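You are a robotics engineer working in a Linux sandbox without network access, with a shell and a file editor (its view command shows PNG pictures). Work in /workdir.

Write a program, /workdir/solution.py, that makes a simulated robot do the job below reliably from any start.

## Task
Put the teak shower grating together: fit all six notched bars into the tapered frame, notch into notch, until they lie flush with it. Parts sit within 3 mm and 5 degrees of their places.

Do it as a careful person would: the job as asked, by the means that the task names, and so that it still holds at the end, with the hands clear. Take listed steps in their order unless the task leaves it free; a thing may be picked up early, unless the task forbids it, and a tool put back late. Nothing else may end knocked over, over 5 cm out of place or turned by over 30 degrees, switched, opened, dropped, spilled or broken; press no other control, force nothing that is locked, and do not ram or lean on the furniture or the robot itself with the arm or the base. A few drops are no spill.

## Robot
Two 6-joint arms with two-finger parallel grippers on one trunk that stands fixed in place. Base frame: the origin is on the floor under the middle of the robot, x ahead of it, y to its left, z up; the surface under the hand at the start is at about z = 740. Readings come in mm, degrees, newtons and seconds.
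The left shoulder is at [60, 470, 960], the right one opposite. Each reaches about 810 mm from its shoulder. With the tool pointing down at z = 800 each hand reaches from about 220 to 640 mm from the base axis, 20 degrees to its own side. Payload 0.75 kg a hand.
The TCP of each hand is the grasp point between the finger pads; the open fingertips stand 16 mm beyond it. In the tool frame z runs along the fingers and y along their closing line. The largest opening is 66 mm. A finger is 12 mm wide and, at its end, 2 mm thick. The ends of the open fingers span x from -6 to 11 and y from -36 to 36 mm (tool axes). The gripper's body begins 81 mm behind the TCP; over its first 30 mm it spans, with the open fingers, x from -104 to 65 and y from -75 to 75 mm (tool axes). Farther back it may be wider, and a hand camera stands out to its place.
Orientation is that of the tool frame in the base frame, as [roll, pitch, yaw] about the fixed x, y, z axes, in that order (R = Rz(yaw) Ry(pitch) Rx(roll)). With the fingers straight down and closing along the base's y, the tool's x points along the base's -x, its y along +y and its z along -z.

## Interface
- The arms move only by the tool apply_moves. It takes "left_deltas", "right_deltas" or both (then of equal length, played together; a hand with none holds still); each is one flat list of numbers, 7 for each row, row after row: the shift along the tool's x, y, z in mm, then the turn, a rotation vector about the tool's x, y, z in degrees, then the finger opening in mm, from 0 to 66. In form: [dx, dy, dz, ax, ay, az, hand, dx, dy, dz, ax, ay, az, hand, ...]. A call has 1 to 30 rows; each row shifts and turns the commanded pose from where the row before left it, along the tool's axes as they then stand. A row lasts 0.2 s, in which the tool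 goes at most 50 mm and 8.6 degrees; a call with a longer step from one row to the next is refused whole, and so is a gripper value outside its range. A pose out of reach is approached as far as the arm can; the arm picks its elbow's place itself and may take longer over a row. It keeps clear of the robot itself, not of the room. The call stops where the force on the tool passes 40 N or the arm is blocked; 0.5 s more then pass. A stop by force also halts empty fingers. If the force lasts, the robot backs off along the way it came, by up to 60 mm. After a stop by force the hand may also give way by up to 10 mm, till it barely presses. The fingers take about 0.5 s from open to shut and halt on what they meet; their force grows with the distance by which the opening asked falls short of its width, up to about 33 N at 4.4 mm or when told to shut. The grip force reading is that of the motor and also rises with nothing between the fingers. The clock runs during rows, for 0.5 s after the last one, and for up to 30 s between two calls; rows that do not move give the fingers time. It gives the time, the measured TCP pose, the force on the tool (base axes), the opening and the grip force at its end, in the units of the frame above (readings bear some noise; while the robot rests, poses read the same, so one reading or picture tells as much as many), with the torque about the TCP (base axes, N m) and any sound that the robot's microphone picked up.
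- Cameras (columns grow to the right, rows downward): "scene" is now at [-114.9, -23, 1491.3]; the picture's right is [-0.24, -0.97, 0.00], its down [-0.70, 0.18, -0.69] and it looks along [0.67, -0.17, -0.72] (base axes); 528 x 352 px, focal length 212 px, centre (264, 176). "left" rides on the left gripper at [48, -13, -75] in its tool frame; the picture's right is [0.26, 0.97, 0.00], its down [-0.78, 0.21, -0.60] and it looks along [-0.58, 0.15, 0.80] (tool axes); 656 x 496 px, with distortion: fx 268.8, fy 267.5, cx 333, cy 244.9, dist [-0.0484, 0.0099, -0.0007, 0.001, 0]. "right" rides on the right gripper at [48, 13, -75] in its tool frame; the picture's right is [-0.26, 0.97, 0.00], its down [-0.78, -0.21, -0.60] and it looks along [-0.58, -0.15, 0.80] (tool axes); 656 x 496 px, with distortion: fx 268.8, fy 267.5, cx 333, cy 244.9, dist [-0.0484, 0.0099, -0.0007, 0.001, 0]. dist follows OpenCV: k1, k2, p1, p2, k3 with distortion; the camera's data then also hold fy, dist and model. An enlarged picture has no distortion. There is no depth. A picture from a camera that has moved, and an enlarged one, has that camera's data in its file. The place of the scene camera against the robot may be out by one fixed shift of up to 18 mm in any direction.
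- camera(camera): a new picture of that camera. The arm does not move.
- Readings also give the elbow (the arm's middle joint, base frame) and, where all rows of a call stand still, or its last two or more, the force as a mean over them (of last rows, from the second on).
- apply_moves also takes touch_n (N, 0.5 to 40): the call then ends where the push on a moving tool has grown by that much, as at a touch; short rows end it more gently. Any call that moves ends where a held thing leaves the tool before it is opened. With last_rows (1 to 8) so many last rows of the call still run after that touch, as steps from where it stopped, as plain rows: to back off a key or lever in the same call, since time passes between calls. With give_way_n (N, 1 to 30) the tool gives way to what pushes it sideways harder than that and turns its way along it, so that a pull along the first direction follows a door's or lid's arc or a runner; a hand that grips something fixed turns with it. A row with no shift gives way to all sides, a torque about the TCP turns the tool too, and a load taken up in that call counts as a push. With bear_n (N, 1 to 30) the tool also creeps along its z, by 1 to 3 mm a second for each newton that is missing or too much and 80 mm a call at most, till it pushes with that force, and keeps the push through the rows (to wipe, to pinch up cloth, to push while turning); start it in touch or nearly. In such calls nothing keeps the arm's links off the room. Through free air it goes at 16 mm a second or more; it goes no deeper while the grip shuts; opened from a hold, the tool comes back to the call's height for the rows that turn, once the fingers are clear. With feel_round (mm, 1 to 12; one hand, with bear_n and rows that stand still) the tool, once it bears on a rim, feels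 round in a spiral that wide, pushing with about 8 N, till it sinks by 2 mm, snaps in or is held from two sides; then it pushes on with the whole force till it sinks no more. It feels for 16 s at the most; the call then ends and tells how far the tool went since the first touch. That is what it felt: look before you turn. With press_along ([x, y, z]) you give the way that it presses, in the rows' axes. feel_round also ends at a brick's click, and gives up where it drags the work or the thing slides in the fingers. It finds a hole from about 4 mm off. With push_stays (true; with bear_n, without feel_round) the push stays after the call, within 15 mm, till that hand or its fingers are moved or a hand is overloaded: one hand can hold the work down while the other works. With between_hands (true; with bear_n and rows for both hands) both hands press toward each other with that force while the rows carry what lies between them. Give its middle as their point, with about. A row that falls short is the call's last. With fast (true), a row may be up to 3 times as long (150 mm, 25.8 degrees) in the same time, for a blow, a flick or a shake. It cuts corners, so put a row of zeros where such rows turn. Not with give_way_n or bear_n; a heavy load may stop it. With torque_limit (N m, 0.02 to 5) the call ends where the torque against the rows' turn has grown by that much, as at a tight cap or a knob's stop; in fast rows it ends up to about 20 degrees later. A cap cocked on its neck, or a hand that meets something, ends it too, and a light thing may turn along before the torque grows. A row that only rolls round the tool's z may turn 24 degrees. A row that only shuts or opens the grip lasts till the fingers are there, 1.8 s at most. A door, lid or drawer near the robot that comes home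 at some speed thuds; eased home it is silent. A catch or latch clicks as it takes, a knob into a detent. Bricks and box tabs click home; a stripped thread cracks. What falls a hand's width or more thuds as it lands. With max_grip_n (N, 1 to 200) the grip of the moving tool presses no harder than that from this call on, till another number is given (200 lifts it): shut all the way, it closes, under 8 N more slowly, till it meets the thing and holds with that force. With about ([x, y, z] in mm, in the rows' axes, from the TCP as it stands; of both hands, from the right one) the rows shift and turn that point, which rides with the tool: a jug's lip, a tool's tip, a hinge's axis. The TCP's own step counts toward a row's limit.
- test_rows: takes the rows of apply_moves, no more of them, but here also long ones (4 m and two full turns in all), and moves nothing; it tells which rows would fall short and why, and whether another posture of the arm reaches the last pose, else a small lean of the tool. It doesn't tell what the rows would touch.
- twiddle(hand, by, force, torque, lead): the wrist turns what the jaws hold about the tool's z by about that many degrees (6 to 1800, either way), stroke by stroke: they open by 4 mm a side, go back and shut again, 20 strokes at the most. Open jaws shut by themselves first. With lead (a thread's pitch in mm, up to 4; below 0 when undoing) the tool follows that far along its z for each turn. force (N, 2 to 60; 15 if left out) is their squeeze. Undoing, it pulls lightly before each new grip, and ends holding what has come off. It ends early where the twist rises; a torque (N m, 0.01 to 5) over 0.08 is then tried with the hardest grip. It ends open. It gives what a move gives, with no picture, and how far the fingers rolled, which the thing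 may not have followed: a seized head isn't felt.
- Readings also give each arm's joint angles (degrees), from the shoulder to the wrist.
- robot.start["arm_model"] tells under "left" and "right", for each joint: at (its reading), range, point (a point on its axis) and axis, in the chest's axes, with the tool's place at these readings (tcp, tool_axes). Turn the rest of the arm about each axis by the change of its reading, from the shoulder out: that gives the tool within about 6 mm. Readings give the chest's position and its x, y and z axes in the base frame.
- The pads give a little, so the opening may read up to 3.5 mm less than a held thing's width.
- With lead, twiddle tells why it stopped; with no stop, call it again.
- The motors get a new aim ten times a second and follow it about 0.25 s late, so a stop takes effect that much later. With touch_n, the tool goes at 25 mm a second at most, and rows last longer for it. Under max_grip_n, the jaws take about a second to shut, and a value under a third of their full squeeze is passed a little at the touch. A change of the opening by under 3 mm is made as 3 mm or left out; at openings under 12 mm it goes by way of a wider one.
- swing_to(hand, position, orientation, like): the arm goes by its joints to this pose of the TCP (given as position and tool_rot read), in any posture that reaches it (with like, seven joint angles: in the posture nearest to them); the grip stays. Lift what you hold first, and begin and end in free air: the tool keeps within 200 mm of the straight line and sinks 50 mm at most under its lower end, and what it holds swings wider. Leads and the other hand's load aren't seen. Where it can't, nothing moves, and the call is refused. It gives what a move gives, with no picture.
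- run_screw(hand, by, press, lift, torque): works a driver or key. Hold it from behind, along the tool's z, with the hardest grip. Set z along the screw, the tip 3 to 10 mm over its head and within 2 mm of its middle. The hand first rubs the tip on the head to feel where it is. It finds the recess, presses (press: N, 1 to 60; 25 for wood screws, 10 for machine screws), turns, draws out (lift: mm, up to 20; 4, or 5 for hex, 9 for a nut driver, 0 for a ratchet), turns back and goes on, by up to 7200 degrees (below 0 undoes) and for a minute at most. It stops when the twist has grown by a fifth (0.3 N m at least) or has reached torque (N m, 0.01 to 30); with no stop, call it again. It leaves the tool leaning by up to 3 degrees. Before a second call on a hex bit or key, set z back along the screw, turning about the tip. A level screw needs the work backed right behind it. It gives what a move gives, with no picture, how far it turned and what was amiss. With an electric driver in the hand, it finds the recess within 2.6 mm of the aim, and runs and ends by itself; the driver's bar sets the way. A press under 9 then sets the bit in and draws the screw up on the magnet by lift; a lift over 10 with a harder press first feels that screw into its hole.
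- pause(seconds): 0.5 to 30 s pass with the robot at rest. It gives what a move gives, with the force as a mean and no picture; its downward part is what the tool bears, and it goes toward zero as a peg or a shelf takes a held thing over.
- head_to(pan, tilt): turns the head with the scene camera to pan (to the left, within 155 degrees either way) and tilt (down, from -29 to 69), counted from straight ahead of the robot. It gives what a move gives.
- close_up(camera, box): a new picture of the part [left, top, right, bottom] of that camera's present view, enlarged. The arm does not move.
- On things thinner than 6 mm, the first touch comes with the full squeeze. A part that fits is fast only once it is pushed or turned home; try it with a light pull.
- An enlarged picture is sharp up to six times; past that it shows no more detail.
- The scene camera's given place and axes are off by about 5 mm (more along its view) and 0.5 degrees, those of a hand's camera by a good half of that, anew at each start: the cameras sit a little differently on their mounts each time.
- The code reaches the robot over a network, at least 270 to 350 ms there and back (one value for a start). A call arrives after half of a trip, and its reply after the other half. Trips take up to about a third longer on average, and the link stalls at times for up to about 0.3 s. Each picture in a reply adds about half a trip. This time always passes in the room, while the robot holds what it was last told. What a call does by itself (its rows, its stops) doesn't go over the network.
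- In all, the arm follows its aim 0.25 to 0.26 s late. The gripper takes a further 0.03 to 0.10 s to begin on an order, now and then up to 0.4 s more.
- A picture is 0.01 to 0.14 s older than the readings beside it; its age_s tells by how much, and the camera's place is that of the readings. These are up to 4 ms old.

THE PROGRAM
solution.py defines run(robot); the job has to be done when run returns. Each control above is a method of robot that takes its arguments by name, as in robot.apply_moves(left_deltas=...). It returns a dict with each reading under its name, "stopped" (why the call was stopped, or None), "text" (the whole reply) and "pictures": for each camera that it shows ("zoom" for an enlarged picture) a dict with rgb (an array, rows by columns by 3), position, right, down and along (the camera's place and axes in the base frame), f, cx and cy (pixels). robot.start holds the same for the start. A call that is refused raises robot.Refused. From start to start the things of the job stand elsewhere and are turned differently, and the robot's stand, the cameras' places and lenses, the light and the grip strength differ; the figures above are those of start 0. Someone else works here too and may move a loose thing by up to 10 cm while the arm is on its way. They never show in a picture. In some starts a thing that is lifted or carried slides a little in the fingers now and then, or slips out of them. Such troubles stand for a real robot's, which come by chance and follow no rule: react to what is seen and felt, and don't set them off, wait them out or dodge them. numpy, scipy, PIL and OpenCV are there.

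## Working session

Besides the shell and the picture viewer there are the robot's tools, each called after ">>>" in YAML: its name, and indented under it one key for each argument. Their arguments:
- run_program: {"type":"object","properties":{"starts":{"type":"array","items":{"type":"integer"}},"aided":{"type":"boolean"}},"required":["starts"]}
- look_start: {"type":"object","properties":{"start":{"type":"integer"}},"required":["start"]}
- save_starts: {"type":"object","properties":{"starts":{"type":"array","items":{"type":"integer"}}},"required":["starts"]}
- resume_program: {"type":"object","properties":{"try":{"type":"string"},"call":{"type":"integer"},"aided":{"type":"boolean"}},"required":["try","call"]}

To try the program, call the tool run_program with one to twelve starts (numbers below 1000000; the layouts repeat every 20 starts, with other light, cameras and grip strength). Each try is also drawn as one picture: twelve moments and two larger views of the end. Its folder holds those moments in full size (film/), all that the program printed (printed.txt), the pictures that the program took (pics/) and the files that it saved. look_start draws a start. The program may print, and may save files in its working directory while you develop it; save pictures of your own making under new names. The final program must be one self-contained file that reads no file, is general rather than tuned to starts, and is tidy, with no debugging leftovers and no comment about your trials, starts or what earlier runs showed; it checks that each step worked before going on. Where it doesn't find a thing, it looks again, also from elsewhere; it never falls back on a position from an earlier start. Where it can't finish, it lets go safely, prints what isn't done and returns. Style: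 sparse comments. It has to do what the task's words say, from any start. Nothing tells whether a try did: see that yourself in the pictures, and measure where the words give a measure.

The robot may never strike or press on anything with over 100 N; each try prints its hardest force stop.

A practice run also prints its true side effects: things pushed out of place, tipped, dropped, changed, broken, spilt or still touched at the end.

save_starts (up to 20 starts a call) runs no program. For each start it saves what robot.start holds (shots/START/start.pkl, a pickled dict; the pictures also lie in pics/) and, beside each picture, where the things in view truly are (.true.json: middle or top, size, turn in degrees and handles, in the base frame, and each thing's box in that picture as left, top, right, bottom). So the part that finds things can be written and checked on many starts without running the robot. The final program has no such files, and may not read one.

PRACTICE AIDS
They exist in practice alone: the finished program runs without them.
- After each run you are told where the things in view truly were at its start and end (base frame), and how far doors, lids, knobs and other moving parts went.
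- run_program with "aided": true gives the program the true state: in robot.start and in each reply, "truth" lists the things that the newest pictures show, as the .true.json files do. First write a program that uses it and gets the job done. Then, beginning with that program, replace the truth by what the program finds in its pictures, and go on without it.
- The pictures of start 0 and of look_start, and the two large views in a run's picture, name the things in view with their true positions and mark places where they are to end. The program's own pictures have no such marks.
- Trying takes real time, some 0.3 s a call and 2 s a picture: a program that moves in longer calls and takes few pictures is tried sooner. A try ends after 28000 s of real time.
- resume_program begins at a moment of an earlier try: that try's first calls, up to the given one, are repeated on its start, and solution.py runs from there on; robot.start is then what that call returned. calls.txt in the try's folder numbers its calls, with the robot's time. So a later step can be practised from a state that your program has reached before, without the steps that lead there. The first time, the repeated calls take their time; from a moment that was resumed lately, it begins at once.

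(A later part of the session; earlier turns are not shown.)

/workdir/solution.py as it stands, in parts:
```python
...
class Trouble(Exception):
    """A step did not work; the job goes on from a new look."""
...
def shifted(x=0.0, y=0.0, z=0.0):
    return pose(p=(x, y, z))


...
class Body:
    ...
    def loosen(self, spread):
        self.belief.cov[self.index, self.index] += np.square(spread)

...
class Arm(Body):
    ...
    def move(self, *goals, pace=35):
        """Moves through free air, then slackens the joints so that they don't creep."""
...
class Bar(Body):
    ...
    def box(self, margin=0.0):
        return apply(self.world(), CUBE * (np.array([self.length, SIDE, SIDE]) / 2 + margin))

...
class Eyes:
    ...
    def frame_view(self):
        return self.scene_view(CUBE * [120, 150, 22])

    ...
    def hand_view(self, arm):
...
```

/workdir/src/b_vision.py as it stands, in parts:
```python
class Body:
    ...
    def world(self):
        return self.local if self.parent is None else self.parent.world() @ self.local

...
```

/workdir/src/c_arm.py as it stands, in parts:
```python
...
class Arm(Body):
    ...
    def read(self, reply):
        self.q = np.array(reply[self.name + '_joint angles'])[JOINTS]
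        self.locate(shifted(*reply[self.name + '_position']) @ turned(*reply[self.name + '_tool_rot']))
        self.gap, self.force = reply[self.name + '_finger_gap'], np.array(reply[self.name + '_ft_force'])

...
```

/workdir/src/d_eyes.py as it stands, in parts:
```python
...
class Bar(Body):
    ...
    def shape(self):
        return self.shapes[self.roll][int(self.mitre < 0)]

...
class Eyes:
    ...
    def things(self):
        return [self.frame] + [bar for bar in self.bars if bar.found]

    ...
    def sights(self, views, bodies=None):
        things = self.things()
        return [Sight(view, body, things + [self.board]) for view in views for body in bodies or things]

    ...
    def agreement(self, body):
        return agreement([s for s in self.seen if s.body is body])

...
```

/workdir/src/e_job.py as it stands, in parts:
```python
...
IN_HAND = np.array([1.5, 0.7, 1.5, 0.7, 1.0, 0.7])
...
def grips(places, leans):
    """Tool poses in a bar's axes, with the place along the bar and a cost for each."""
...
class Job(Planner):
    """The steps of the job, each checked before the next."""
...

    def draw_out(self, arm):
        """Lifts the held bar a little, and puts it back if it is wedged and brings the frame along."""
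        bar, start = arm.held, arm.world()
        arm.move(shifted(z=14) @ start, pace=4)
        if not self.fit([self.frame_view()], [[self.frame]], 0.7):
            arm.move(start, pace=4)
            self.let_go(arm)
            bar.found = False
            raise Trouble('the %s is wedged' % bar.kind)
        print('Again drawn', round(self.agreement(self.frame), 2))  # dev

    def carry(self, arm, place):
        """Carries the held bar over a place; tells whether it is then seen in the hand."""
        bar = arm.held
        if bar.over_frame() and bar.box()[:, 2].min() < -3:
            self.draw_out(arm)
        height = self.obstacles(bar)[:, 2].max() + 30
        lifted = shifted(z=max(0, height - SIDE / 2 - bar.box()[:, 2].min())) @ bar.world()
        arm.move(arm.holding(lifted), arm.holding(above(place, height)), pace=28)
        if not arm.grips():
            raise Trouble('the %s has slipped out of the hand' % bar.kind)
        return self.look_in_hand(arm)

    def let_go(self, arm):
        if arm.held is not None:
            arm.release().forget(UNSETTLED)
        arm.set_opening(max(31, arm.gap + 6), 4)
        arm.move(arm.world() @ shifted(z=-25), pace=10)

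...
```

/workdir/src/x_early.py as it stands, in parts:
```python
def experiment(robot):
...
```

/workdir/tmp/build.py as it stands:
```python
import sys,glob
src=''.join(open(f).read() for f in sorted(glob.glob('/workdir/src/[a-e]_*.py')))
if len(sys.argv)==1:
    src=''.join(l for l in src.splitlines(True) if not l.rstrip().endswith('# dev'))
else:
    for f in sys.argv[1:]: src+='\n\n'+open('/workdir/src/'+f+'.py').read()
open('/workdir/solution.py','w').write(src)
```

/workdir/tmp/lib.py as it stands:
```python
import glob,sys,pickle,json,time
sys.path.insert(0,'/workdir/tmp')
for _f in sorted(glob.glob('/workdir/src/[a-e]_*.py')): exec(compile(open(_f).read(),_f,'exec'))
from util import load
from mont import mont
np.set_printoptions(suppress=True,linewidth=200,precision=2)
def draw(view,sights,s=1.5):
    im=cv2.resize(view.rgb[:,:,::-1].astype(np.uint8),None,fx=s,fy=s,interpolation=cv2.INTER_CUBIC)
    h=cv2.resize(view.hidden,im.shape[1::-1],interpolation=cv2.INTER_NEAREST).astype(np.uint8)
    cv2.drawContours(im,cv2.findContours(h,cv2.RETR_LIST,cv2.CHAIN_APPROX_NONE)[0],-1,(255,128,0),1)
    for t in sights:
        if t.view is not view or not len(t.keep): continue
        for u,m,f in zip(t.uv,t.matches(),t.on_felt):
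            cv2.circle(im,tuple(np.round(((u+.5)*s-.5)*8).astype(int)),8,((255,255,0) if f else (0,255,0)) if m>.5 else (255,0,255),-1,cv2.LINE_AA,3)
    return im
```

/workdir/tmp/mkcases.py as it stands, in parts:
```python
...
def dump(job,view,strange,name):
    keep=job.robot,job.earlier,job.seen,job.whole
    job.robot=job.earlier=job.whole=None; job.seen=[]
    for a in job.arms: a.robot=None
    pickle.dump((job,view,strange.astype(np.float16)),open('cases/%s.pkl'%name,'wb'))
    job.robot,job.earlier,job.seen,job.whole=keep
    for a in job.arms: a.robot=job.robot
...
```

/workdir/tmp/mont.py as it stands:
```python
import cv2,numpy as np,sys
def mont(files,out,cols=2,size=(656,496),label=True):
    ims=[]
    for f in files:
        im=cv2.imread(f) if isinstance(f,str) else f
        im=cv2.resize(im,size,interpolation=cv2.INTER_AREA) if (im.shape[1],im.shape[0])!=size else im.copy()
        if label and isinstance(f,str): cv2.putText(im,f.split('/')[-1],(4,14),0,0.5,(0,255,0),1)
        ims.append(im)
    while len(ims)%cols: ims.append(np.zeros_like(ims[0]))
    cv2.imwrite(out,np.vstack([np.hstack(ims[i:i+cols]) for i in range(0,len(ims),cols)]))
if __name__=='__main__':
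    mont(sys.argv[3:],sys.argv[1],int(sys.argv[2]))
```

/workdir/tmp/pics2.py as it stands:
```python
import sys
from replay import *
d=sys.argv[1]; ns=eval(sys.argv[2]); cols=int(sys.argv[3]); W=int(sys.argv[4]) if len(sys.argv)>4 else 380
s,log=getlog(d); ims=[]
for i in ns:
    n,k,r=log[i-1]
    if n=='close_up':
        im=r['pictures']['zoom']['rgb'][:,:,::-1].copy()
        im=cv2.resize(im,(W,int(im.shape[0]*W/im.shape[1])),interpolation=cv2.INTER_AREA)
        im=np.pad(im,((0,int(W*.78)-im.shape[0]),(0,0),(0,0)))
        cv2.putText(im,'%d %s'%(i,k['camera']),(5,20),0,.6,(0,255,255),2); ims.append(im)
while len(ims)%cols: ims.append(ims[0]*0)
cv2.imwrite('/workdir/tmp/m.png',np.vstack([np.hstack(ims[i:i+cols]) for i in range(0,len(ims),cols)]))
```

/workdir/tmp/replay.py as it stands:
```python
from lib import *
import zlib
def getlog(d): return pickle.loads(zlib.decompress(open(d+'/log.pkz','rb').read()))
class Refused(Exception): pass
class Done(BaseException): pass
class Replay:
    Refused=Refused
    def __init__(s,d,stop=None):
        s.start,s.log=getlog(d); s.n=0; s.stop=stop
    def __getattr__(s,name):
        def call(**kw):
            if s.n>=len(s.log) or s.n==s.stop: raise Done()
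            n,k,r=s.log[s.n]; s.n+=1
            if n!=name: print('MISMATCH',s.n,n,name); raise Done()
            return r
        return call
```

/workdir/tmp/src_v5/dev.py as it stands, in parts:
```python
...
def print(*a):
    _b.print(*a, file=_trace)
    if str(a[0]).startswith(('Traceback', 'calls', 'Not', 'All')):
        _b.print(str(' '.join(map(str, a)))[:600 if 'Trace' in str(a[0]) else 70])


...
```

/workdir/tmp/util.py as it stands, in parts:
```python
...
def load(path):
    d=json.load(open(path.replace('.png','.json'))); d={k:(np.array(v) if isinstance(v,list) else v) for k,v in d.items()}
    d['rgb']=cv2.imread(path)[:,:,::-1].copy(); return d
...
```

```bash
cd /workdir && sed -n 1,400p runs/024_start6/trace.txt | grep -v "slide\|trial" | cut -c1-200 | sed -n 30,110p; grep -n close_up runs/024_start6/calls.txt | awk -F: '$1>470 && $1<600' | cut -c1-120 | head -70
```

```text
   in hand -25.8 5.4 0 0
   seen True [-0.43 -0.14  0.86] 0.85 1.3
   seat bearer 0.96 0.6 0 0
survey [('bea', [-10, 335, -15], 0, 0), ('lon', [2, -339, -15], 0, 66), ('med', [1, 275, -15], 0, -20), ('sho', [-44, -207, -15], 0, 84)]
do move_bar left bearer [ -9.76 334.72 -15.17] [0.13 0.07 0.17] 0 3.5 12 241
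survey [('bea', [-56, 205, -15], 0, 0), ('lon', [2, -339, -15], 0, 68), ('med', [1, 275, -15], 0, -25), ('sho', [-44, -207, -15], 0, 86)]
do fit_bar right bearer [-55.95 205.06 -15.01] [-0.    0.   15.31] 0 3.2 13 272
survey [('bea', [100, -214, -15], 0, 0), ('lon', [2, -339, -15], 0, 74), ('med', [1, 275, -15], 0, -34), ('sho', [-44, -208, -15], 0, 92)]
do fit_bar right bearer [ 100.13 -214.09  -15.02] [-0.02 -0.01 74.98] 0 1.4 10 309
A step failed: the bearer does not lie as it was seen
Again: the bearer does not lie as it was seen 312
survey [('bea', [123, -194, -15], 0, 0), ('lon', [2, -339, -15], 0, 76), ('med', [1, 275, -15], 0, -33), ('sho', [-44, -208, -15], 0, 93)]
do fit_bar right bearer [ 123.16 -194.28  -14.99] [-0.01 -0.01 74.86] 0 2.4 10 318
   in hand -25.7 2.5 0 0
Again EARLY bearer 4
A step failed: dropped
Again: dropped 354
survey [('bea', [0, 50, -11], 0, 0), ('lon', [2, -339, -15], 0, 83), ('med', [0, 275, -15], 0, -33), ('sho', [-45, -208, -15], 0, 101)]
Again unsure ['bearer']
   seat bearer 0.93 0.6 0 0
survey [('lon', [1, -339, -15], 0, 86), ('med', [0, 275, -15], 0, -32), ('sho', [-45, -208, -15], 0, 107)]
do fit_bar right short slat [ -44.92 -207.69  -15.22] [  0.16   0.33 175.5 ] 0 0.1 5 373
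   in hand 23.2 6.9 119 0
Again EARLY short slat 2
A step failed: dropped
Again: dropped 405
survey [('lon', [1, -339, -15], 0, 98), ('med', [-1, 274, -15], 0, -37), ('sho', [50, -7, 0], 0, -13)]
do move_bar right short slat [50.22 -7.48 -0.44] [-0.56 -0.32 89.78] 0 111.1 12 414
Again drawn 0.92
survey [('lon', [3, -339, -15], 0, 112), ('med', [0, 275, -15], 0, -49), ('sho', [-13, -215, -15], 0, -26)]
do fit_bar right long slat [   2.56 -339.39  -15.36] [-0.45  0.04  0.28] 0 0.8 0 452
   in hand 26.8 3.3 121 0
Again EARLY long slat 2
A step failed: dropped
Again: dropped 484
survey [('lon', [-49, -7, -1], 0, -12), ('med', [-1, 275, -15], 0, -49), ('sho', [-13, -215, -15], 0, -34)]
do move_bar right long slat [-49.11  -6.72  -1.29] [-1.22 -0.23 89.5 ] 0 4.0 36 493
Again drawn 0.9
   STOP 508 stopped in row 13 (right hand): the held thing left the tool; the commanded pose is now the measured one
A step failed: stopped in row 13 (right hand): the held thing left the tool; the commanded pose is now the measured one
Again: stopped in row 13 (right hand): the held thing left the tool; the commanded pose is now the measured one 508
survey [('lon', [-46, -70, 10], 0, -17), ('med', [-1, 275, -15], 0, -66), ('sho', [-13, -215, -15], 0, -38)]
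do fit_bar right long slat [-45.6  -70.25   9.59] [ 0.07 -1.18 86.61] 0 1.6 10 517
survey [('lon', [-6, -324, -15], 0, -19), ('med', [-1, 274, -15], 0, -77), ('sho', [-13, -215, -15], 0, -40)]
do fit_bar right short slat [ -13.15 -215.43  -15.02] [ -0.02   0.01 -14.42] 0 1.3 1 554
survey [('lon', [-6, -324, -15], 0, -28), ('med', [-2, 274, -15], 0, -76), ('sho', [16, -191, -15], 0, -44)]
do fit_bar right short slat [  16.15 -190.93  -15.02] [-0.01  0.   14.85] 0 2.2 12 587
survey [('lon', [-6, -324, -15], 0, -36), ('med', [-2, 274, -15], 0, -75), ('sho', [-13, -191, -15], 0, -46)]
do fit_bar right short slat [ -13.42 -191.04  -15.02] [-0.02  0.   15.59] 0 2.8 1 622
survey [('lon', [-6, -324, -15], 0, -47), ('med', [-3, 274, -15], 0, -73), ('sho', [30, -168, -15], 0, -47)]
do fit_bar right long slat [  -5.68 -323.99  -14.97] [ -0.3    0.03 -14.61] 0 2.6 0 659
survey [('lon', [-18, -276, -15], 0, -60), ('med', [-3, 275, -15], 0, -72), ('sho', [30, -168, -15], 0, -53)]
do fit_bar right long slat [ -17.55 -275.62  -15.01] [-0.03 -0.01 30.34] 0 2.1 10 694
survey [('lon', [13, -289, -15], 0, -71), ('med', [-3, 275, -15], 0, -70), ('sho', [30, -168, -15], 0, -64)]
do fit_bar right short slat [  30.21 -168.43  -15.25] [-0.08 -0.01 15.32] 0 2.3 1 727
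   STOP 743 stopped in row 7 (right hand): the held thing left the tool; the commanded pose is now the measured one
A step failed: stopped in row 7 (right hand): the held thing left the tool; the commanded pose is now the measured one
Again: stopped in row 7 (right hand): the held thing left the tool; the commanded pose is now the measured one 743
survey [('lon', [13, -289, -15], 0, -77), ('med', [-3, 275, -15], 0, -67), ('sho', [60, -179, -15], 2, -35)]
do fit_bar right long slat [  12.8  -288.69  -14.98] [-0.13 -0.01 14.89] 0 2.8 10 752
survey [('lon', [13, -322, -15], 0, -83), ('med', [-3, 275, -15], 0, -66), ('sho', [60, -179, -15], 2, -111)]
do fit_bar right long slat [  13.33 -321.98  -15.  ] [-0.04 -0.   -0.33] 0 1.9 0 791
   in hand 26.5 4.4 -92 0
   seen False [0.09 0.93 4.3 ] 0.96 5.0
A step failed: the long slat is wedged
Again: the long slat is wedged 837
survey [('lon', False, 0, 0), ('med', [-3, 275, -15], 0, -63), ('sho', [60, -179, -15], 2, -140)]
do move_bar right short slat [  59.9  -178.56  -15.43] [-0.19 -0.04 27.28] 2 2.3 12 854
   tipped [   8.05 -303.94  -10.44] -25.96268861157644 [-5.5 -2.   6.3] 878
survey [('lon', False, 0, 0), ('med', [-4, 275, -15], 0, -61), ('sho', [13, -291, -15], 3, 46)]
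do move_bar right short slat [  12.73 -290.63  -15.43] [ -0.01   0.39 165.01] 3 2.2 6 898
   tipped [ -11.87 -255.29  -10.59] -26.941277198312793 [ 0.1 -1.   1.9] 924
survey [('lon', False, 0, 0), ('med', [-4, 275, -15], 0, -59), ('sho', [-12, -244, -15], 0, -9)]
do fit_bar right short slat [ -11.88 -243.53  -14.97] [ 0.08 -0.01 -0.07] 0 2.8 0 944
survey [('lon', False, 0, 0), ('med', [-4, 275, -16], 0, -62), ('sho', [6, -275, -15], 0, -14)]
do fit_bar right short slat [   6.23 -274.99  -15.03] [-0.02  0.    0.17] 0 3.2 1 994
   STOP 1012 stopped in row 8 (right hand): the held thing left the tool; the commanded pose is now the measured one
A step failed: stopped in row 8 (right hand): the held thing left the tool; the commanded pose is now the measured one
Again: stopped in row 8 (right hand): the held thing left the tool; the commanded pose is now the measured one 1012
survey [('lon', False, 0, 0), ('med', [-4, 275, -16], 0, -60), ('sho', [18, -220, -15], 0, -5)]
do fit_bar right short slat [  18.28 -219.62  -15.49] [ 0.01  0.07 22.16] 0 2.8 10 1032
471:471 709.7 s close_up
490:490 740.2 s close_up
491:491 740.8 s close_up
492:492 741.3 s close_up
493:493 741.9 s close_up
496:496 757.5 s close_up
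499:499 760.9 s close_up
507:507 772.7 s close_up
514:514 785.7 s close_up
515:515 786.3 s close_up
516:516 786.8 s close_up
517:517 787.3 s close_up
520:520 801.6 s close_up
523:523 806.6 s close_up
533:533 821.0 s close_up
534:534 821.6 s close_up
537:537 830.0 s close_up
538:538 830.6 s close_up
551:551 849.1 s close_up
552:552 849.6 s close_up
553:553 850.1 s close_up
554:554 850.7 s close_up
557:557 855.7 s close_up
560:560 859.2 s close_up
568:568 873.5 s close_up
569:569 874.0 s close_up
572:572 882.2 s close_up
573:573 882.8 s close_up
584:584 900.7 s close_up
585:585 901.3 s close_up
586:586 901.8 s close_up
587:587 902.3 s close_up
590:590 907.2 s close_up
593:593 910.7 s close_up
```

```bash
cd /workdir/tmp && OMP_NUM_THREADS=1 python3 pics2.py ../runs/024_start6 "[496,499,507,523,533,534,568,569]" 3 600
```

```text
(no output)
```

View /workdir/tmp/m.png

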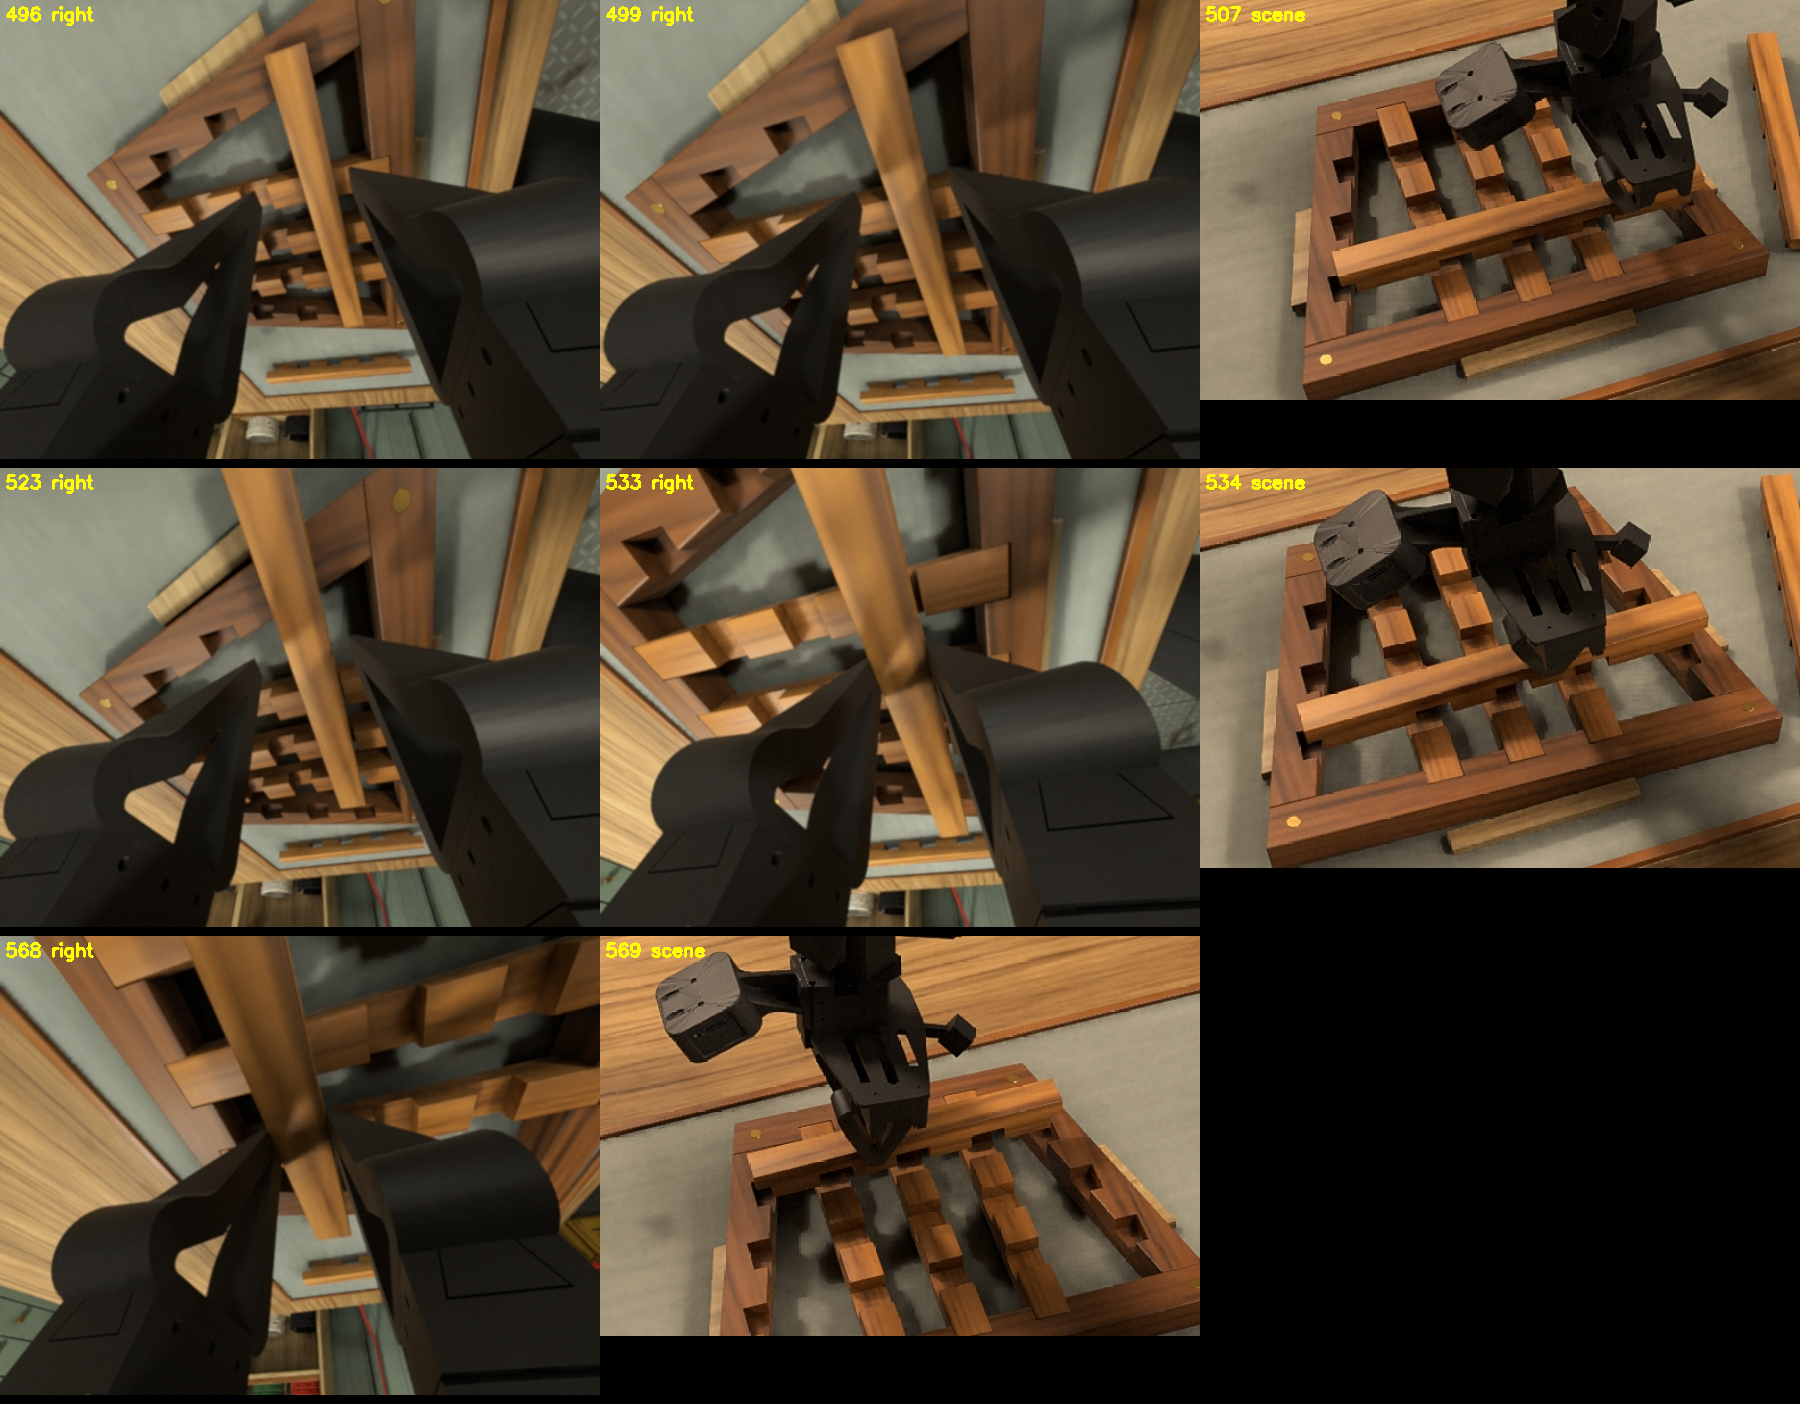

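```bash
cd /workdir/tmp && cat > t40.py <<'E'
from replay import *
s,log=getlog('../runs/024_start6')
for i in range(500,510):
    n,k,r=log[i-1]
    if n=='apply_moves':
        print(i,len(k['right_deltas'])//7,r['right_position'],r['right_tool_rot'],r['right_ft_force'],r['right_finger_gap'],r['stopped'],r['text'].split('sound')[-1][:80] if 'sound' in r['text'] else '')
ims=[]
for i in (491,507,515):
    im=log[i-1][2]['pictures']['zoom']['rgb'][:,:,::-1]
    ims.append(cv2.resize(im,(800,int(800*im.shape[0]/im.shape[1]))))
for i in (490,492,493,514,516,517): print(i,log[i-1][1])
def board(a):
    t=[log[a+j-1][2]['pictures']['zoom']['rgb'][:,:,::-1] for j in range(4)]
    return np.vstack([np.hstack(t[:2]),np.hstack(t[2:])])
A,B=board(490),board(514)
out=np.vstack([A,B]); print(out.shape)
cv2.imwrite('m.png',cv2.resize(out,(1100,int(1100*out.shape[0]/out.shape[1])),interpolation=cv2.INTER_AREA))
E
OMP_NUM_THREADS=1 python3 t40.py
```

```text
500 4 [401.7, -222.2, 810.0] [-178.3, 1.6, -90.7] [1.0, 0.0, 1.7] 42.2 None 
501 1 [401.8, -222.6, 809.9] [-178.2, 1.5, -90.6] [1.2, 0.9, -0.4] 42.2 None 
502 5 [402.2, -223.1, 791.1] [-178.1, 1.8, -90.5] [0.2, 1.0, 2.2] 42.2 None 
503 1 [402.2, -223.6, 791.1] [-178.1, 1.7, -90.6] [1.1, 0.6, -1.6] 42.2 None 
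504 5 [402.7, -223.5, 791.1] [-177.9, 1.7, -90.5] [2.3, 1.5, -0.6] 21.3 None 
505 5 [402.3, -223.4, 805.7] [-177.9, 1.8, -90.5] [-0.6, 0.6, -2.8] 21.3 None 
506 1 [403.4, -223.7, 805.6] [-177.7, 1.8, -90.4] [2.0, 1.1, -0.7] 21.3 None 
508 18 [409.0, -374.3, 822.9] [179.4, 2.1, -163.4] [1.4, 0.6, 0.3] 0.0 stopped in row 13 (right hand): the held thing left the tool; the commanded pose is now the measured one 
509 4 [409.0, -374.2, 822.9] [179.5, 2.1, -163.4] [-0.5, 0.2, 0.1] 31.2 None 
490 {'camera': 'scene', 'box': [115, 78, 247, 166]}
492 {'camera': 'scene', 'box': [115, 166, 247, 254]}
493 {'camera': 'scene', 'box': [247, 166, 379, 254]}
514 {'camera': 'scene', 'box': [115, 78, 247, 166]}
516 {'camera': 'scene', 'box': [115, 166, 247, 254]}
517 {'camera': 'scene', 'box': [247, 166, 379, 254]}
(1408, 1056, 3)
```

View /workdir/tmp/m.png

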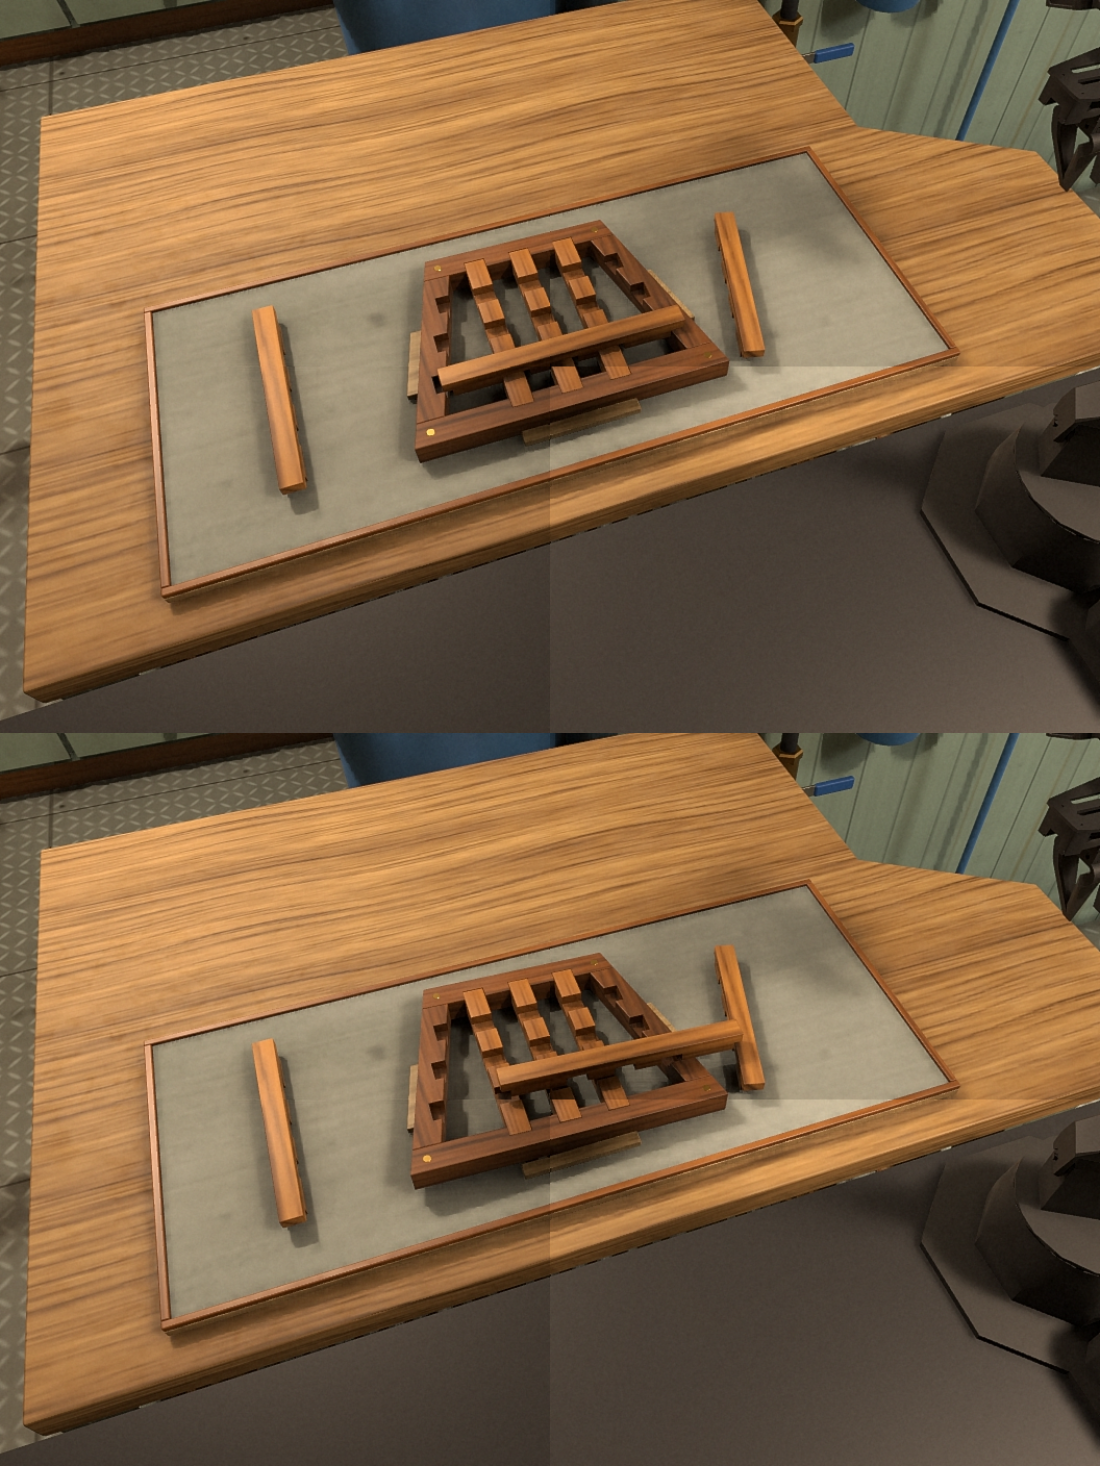

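```bash
cd /workdir/tmp && head -20 lib.py && cat ../src/x_early.py ../src/dev.py
```

```text
import glob,sys,pickle,json,time
sys.path.insert(0,'/workdir/tmp')
for _f in sorted(glob.glob('/workdir/src/[a-e]_*.py')): exec(compile(open(_f).read(),_f,'exec'))
from util import load
from mont import mont
np.set_printoptions(suppress=True,linewidth=200,precision=2)
def draw(view,sights,s=1.5):
    im=cv2.resize(view.rgb[:,:,::-1].astype(np.uint8),None,fx=s,fy=s,interpolation=cv2.INTER_CUBIC)
    h=cv2.resize(view.hidden,im.shape[1::-1],interpolation=cv2.INTER_NEAREST).astype(np.uint8)
    cv2.drawContours(im,cv2.findContours(h,cv2.RETR_LIST,cv2.CHAIN_APPROX_NONE)[0],-1,(255,128,0),1)
    for t in sights:
        if t.view is not view or not len(t.keep): continue
        for u,m,f in zip(t.uv,t.matches(),t.on_felt):
            cv2.circle(im,tuple(np.round(((u+.5)*s-.5)*8).astype(int)),8,((255,255,0) if f else (0,255,0)) if m>.5 else (255,0,255),-1,cv2.LINE_AA,3)
    return im
def experiment(robot):
    job = Job(robot)
    rng = np.random.default_rng(int(abs(robot.start['left_position'][0]) * 10))
    insert, done = job.insert, set()
    def early(arm, slot, way):
        bar = arm.held
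        if bar in done or (bar.kind == 'bearer' and rng.random() < 0.4):
            done.add(bar)
            return insert(arm, slot, way)
        done.add(bar)
        k, count, press = int(rng.choice([0, 0, 0, 1, 2, 3, 4])), [0], arm.press
        def pressing(*a):
            if count[0] == k:
                arm.set_opening(30, 3); arm.set_opening(30, 2)
                arm.move(shifted(z=30) @ arm.world(), pace=8); arm.set_opening(0, 4)
                print('Again EARLY', bar.kind, k)
                raise Trouble('dropped')
            count[0] += 1
            press(*a)
        arm.press = pressing
        try:
            return insert(arm, slot, way)
        finally:
            del arm.press
    job.insert = early
    job.work(); print('All' if job.finished else 'Not', job.missing())
import pickle as _pickle, time as _time, traceback as _tb
np.set_printoptions(suppress=True, linewidth=200, precision=2)


import builtins as _b, io as _io
_trace = _io.StringIO()


def print(*a):
    _b.print(*a, file=_trace)
    if str(a[0]).startswith(('Traceback', 'calls', 'Not', 'All')):
        _b.print(str(' '.join(map(str, a)))[:600 if 'Trace' in str(a[0]) else 70])


class Logged:
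    def __init__(self, robot):
        self._r, self.start, self.Refused, self.log = robot, robot.start, robot.Refused, []
        self.n = 0

    def __getattr__(self, name):
        def call(**kw):
            self.n += 1
            r = getattr(self._r, name)(**kw)
            self.log.append((name, kw, r))
            if r.get('stopped'):
                print('   STOP', self.n, r['stopped'])
            return r
        return call


_run = run


def run(robot):
    lr = Logged(robot)
    t0 = _time.process_time()
    try:
        (experiment if 'experiment' in globals() else _run)(lr)
    except Exception:
        print(_tb.format_exc())
    finally:
        print('calls', lr.n, 'cpu', round(_time.process_time() - t0))
        open('trace.txt', 'w').write(_trace.getvalue())
        import zlib
        open('log.pkz', 'wb').write(zlib.compress(_pickle.dumps((lr.start, lr.log)), 1))
```

```bash
cd /workdir/tmp && cat > t41.py <<'E'
from replay import *
import io,contextlib,builtins
import lib
src=open('/workdir/src/x_early.py').read()
r=Replay('../runs/024_start6',575)
fit=Job.fit; keep={}
def spy(self,views,vital,enough=0.7,tries=1):
    ok=fit(self,views,vital,enough,tries)
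    if r.n>485:
        sys.stderr.write('FIT %d %s %s frame %.2f  board %.2f head %s\n'%(r.n,ok,[round(float(agreement([s for s in self.seen if s.body in g])),2) for g in vital],self.agreement(self.frame),agreement(self.sights(views,[self.board])),self.head.world()[:3,3]))
        keep[r.n]=[draw(v,self.sights(views,self.things()+[self.board]),1) for v in views]
    return ok
Job.fit=spy
exec(src)
with contextlib.redirect_stdout(io.StringIO()):
    try: experiment(r)
    except Done: pass
pickle.dump(keep,open('keep.pkl','wb'))
E
time OMP_NUM_THREADS=1 python3 t41.py
```

```text
FIT 493 True [0.89] frame 0.89  board 0.57 head [-580.    120.28  687.81]
FIT 496 True [0.95, 0.98] frame 0.87  board 0.42 head [-580.01  120.27  687.82]
FIT 499 True [0.9, 0.92] frame 0.86  board 0.41 head [-580.02  120.26  687.82]
FIT 507 True [0.9] frame 0.90  board 0.64 head [-580.04  120.22  687.82]
FIT 517 True [0.55] frame 0.55  board 0.55 head [-580.11  120.15  687.91]
FIT 520 True [0.68, 0.98] frame 0.57  board 0.46 head [-580.12  120.14  687.9 ]
FIT 523 True [0.66, 0.98] frame 0.57  board 0.43 head [-580.14  120.13  687.9 ]
FIT 534 False [0.63, 0.86] frame 0.49  board 0.51 head [-580.14  120.13  687.9 ]
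FIT 534 False [0.63, 0.91] frame 0.48  board 0.51 head [-580.14  120.13  687.9 ]
FIT 538 True [0.97, 0.9] frame 0.94  board 0.33 head [-580.15  120.    688.03]
FIT 554 True [0.62] frame 0.62  board 0.54 head [-580.27  120.    688.14]
FIT 557 True [0.93, 0.98] frame 0.81  board 0.37 head [-580.28  120.    688.17]
FIT 560 True [0.96, 0.93] frame 0.83  board 0.17 head [-580.28  120.01  688.17]
FIT 569 False [0.61, 0.91] frame 0.61  board 0.46 head [-580.28  120.01  688.17]
FIT 569 False [0.61, 0.89] frame 0.61  board 0.46 head [-580.28  120.01  688.17]
FIT 573 True [0.83, 0.93] frame 0.82  board 0.54 head [-580.3   119.93  688.26]

real	1m38.986s
user	1m31.095s
sys	0m5.632s
```

```bash
cd /workdir/tmp && cat > t42.py <<'E'
import pickle,cv2,numpy as np
k=pickle.load(open('keep.pkl','rb'))
a=k[507][0]; print(a.shape)
cv2.imwrite('m.png',cv2.resize(a,None,fx=1100/a.shape[1],fy=1100/a.shape[1],interpolation=cv2.INTER_CUBIC))
E
python3 t42.py
```

```text
(352, 528, 3)
```

View /workdir/tmp/m.png

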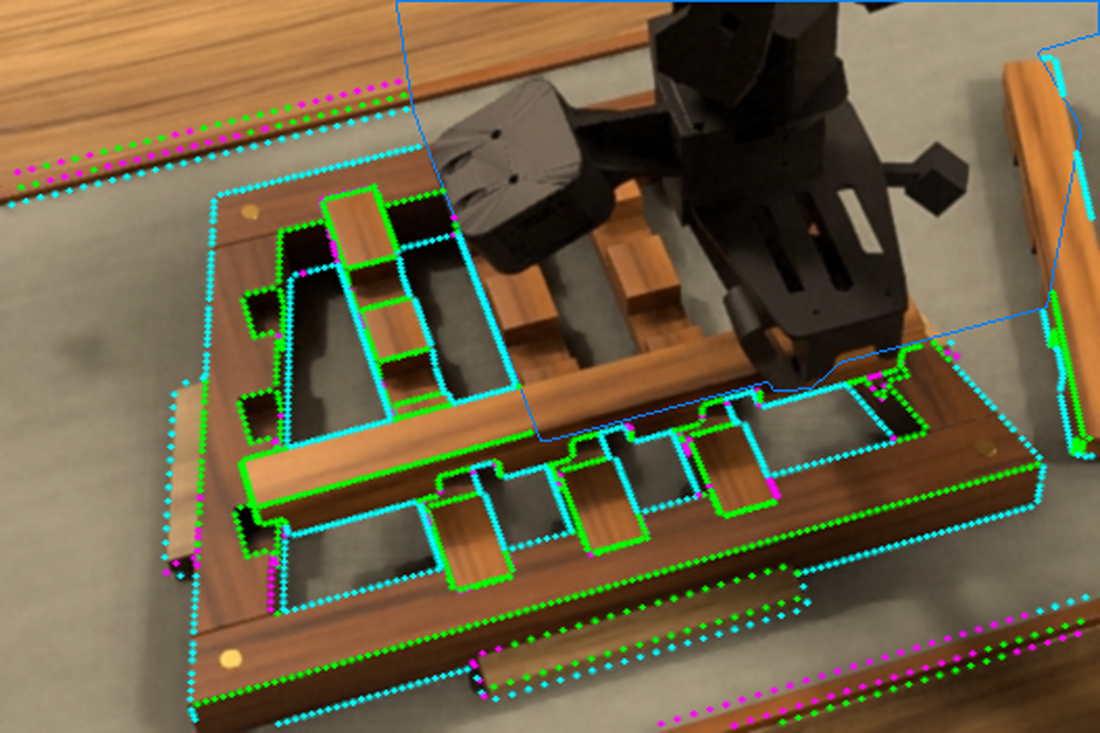

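```bash
cd /workdir && cp -r src tmp/src_v6 && python3 - <<'E'
p='src/e_job.py'; s=open(p).read()
old=s[s.index('    def draw_out(self, arm):'):s.index('    def carry(self, arm, place):')]
new='''    def draw_out(self, arm):
        """Lifts the held bar step by step till it is clear; one that brings the frame along is put back."""
        bar, start = arm.held, arm.world()
        for height in range(10, 71, 10):
            arm.move(shifted(z=height) @ start, pace=4)
            bar.loosen(IN_HAND * 2)
            if not (arm.grips() and self.fit([self.hand_view(arm), self.frame_view()], [[self.frame]], 0.7, 2)):
                break
            print('Again drawn', height, round(self.agreement(self.frame), 2), round(self.agreement(bar), 2), bar.box()[:, 2].min().round(1))  # dev
            if bar.box()[:, 2].min() > 5:
                return
        if arm.grips():
            arm.move(start, pace=4)
        self.let_go(arm)
        bar.found = False
        raise Trouble('the %s did not come free' % bar.kind)

'''
open(p,'w').write(s.replace(old,new))
E
python3 tmp/build.py dev && python3 -c "import ast;ast.parse(open('solution.py').read())" && cat tmp/sum.sh
```

```text
for d in /workdir/runs/$1_*; do echo "== ${d##*/}"; grep -E '^(Again|do|   tipped|   seen|   seat|Traceback)' $d/trace.txt | grep -v 'Again: dropped' | awk '/^do/{printf "%s%s-%s%s@%s\n", substr($2,1,1),substr($3,1,1),substr($4,1,3),($(NF-3)>0?"r"$(NF-3):""),$NF; next} /seen True/{if ($NF<2.5) next} /seat/{if ($(NF-2)<1.4 && $(NF-3)>0.72) next} /DROP/{print "DROP"; next} /left the tool/{print "SLIP"; next} /tipped/{next} {print}' | sed 's/Again: //; s/does not lie as it was seen/not as seen/' | cut -c1-90 | tr '\n' '|' ; echo; done
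```

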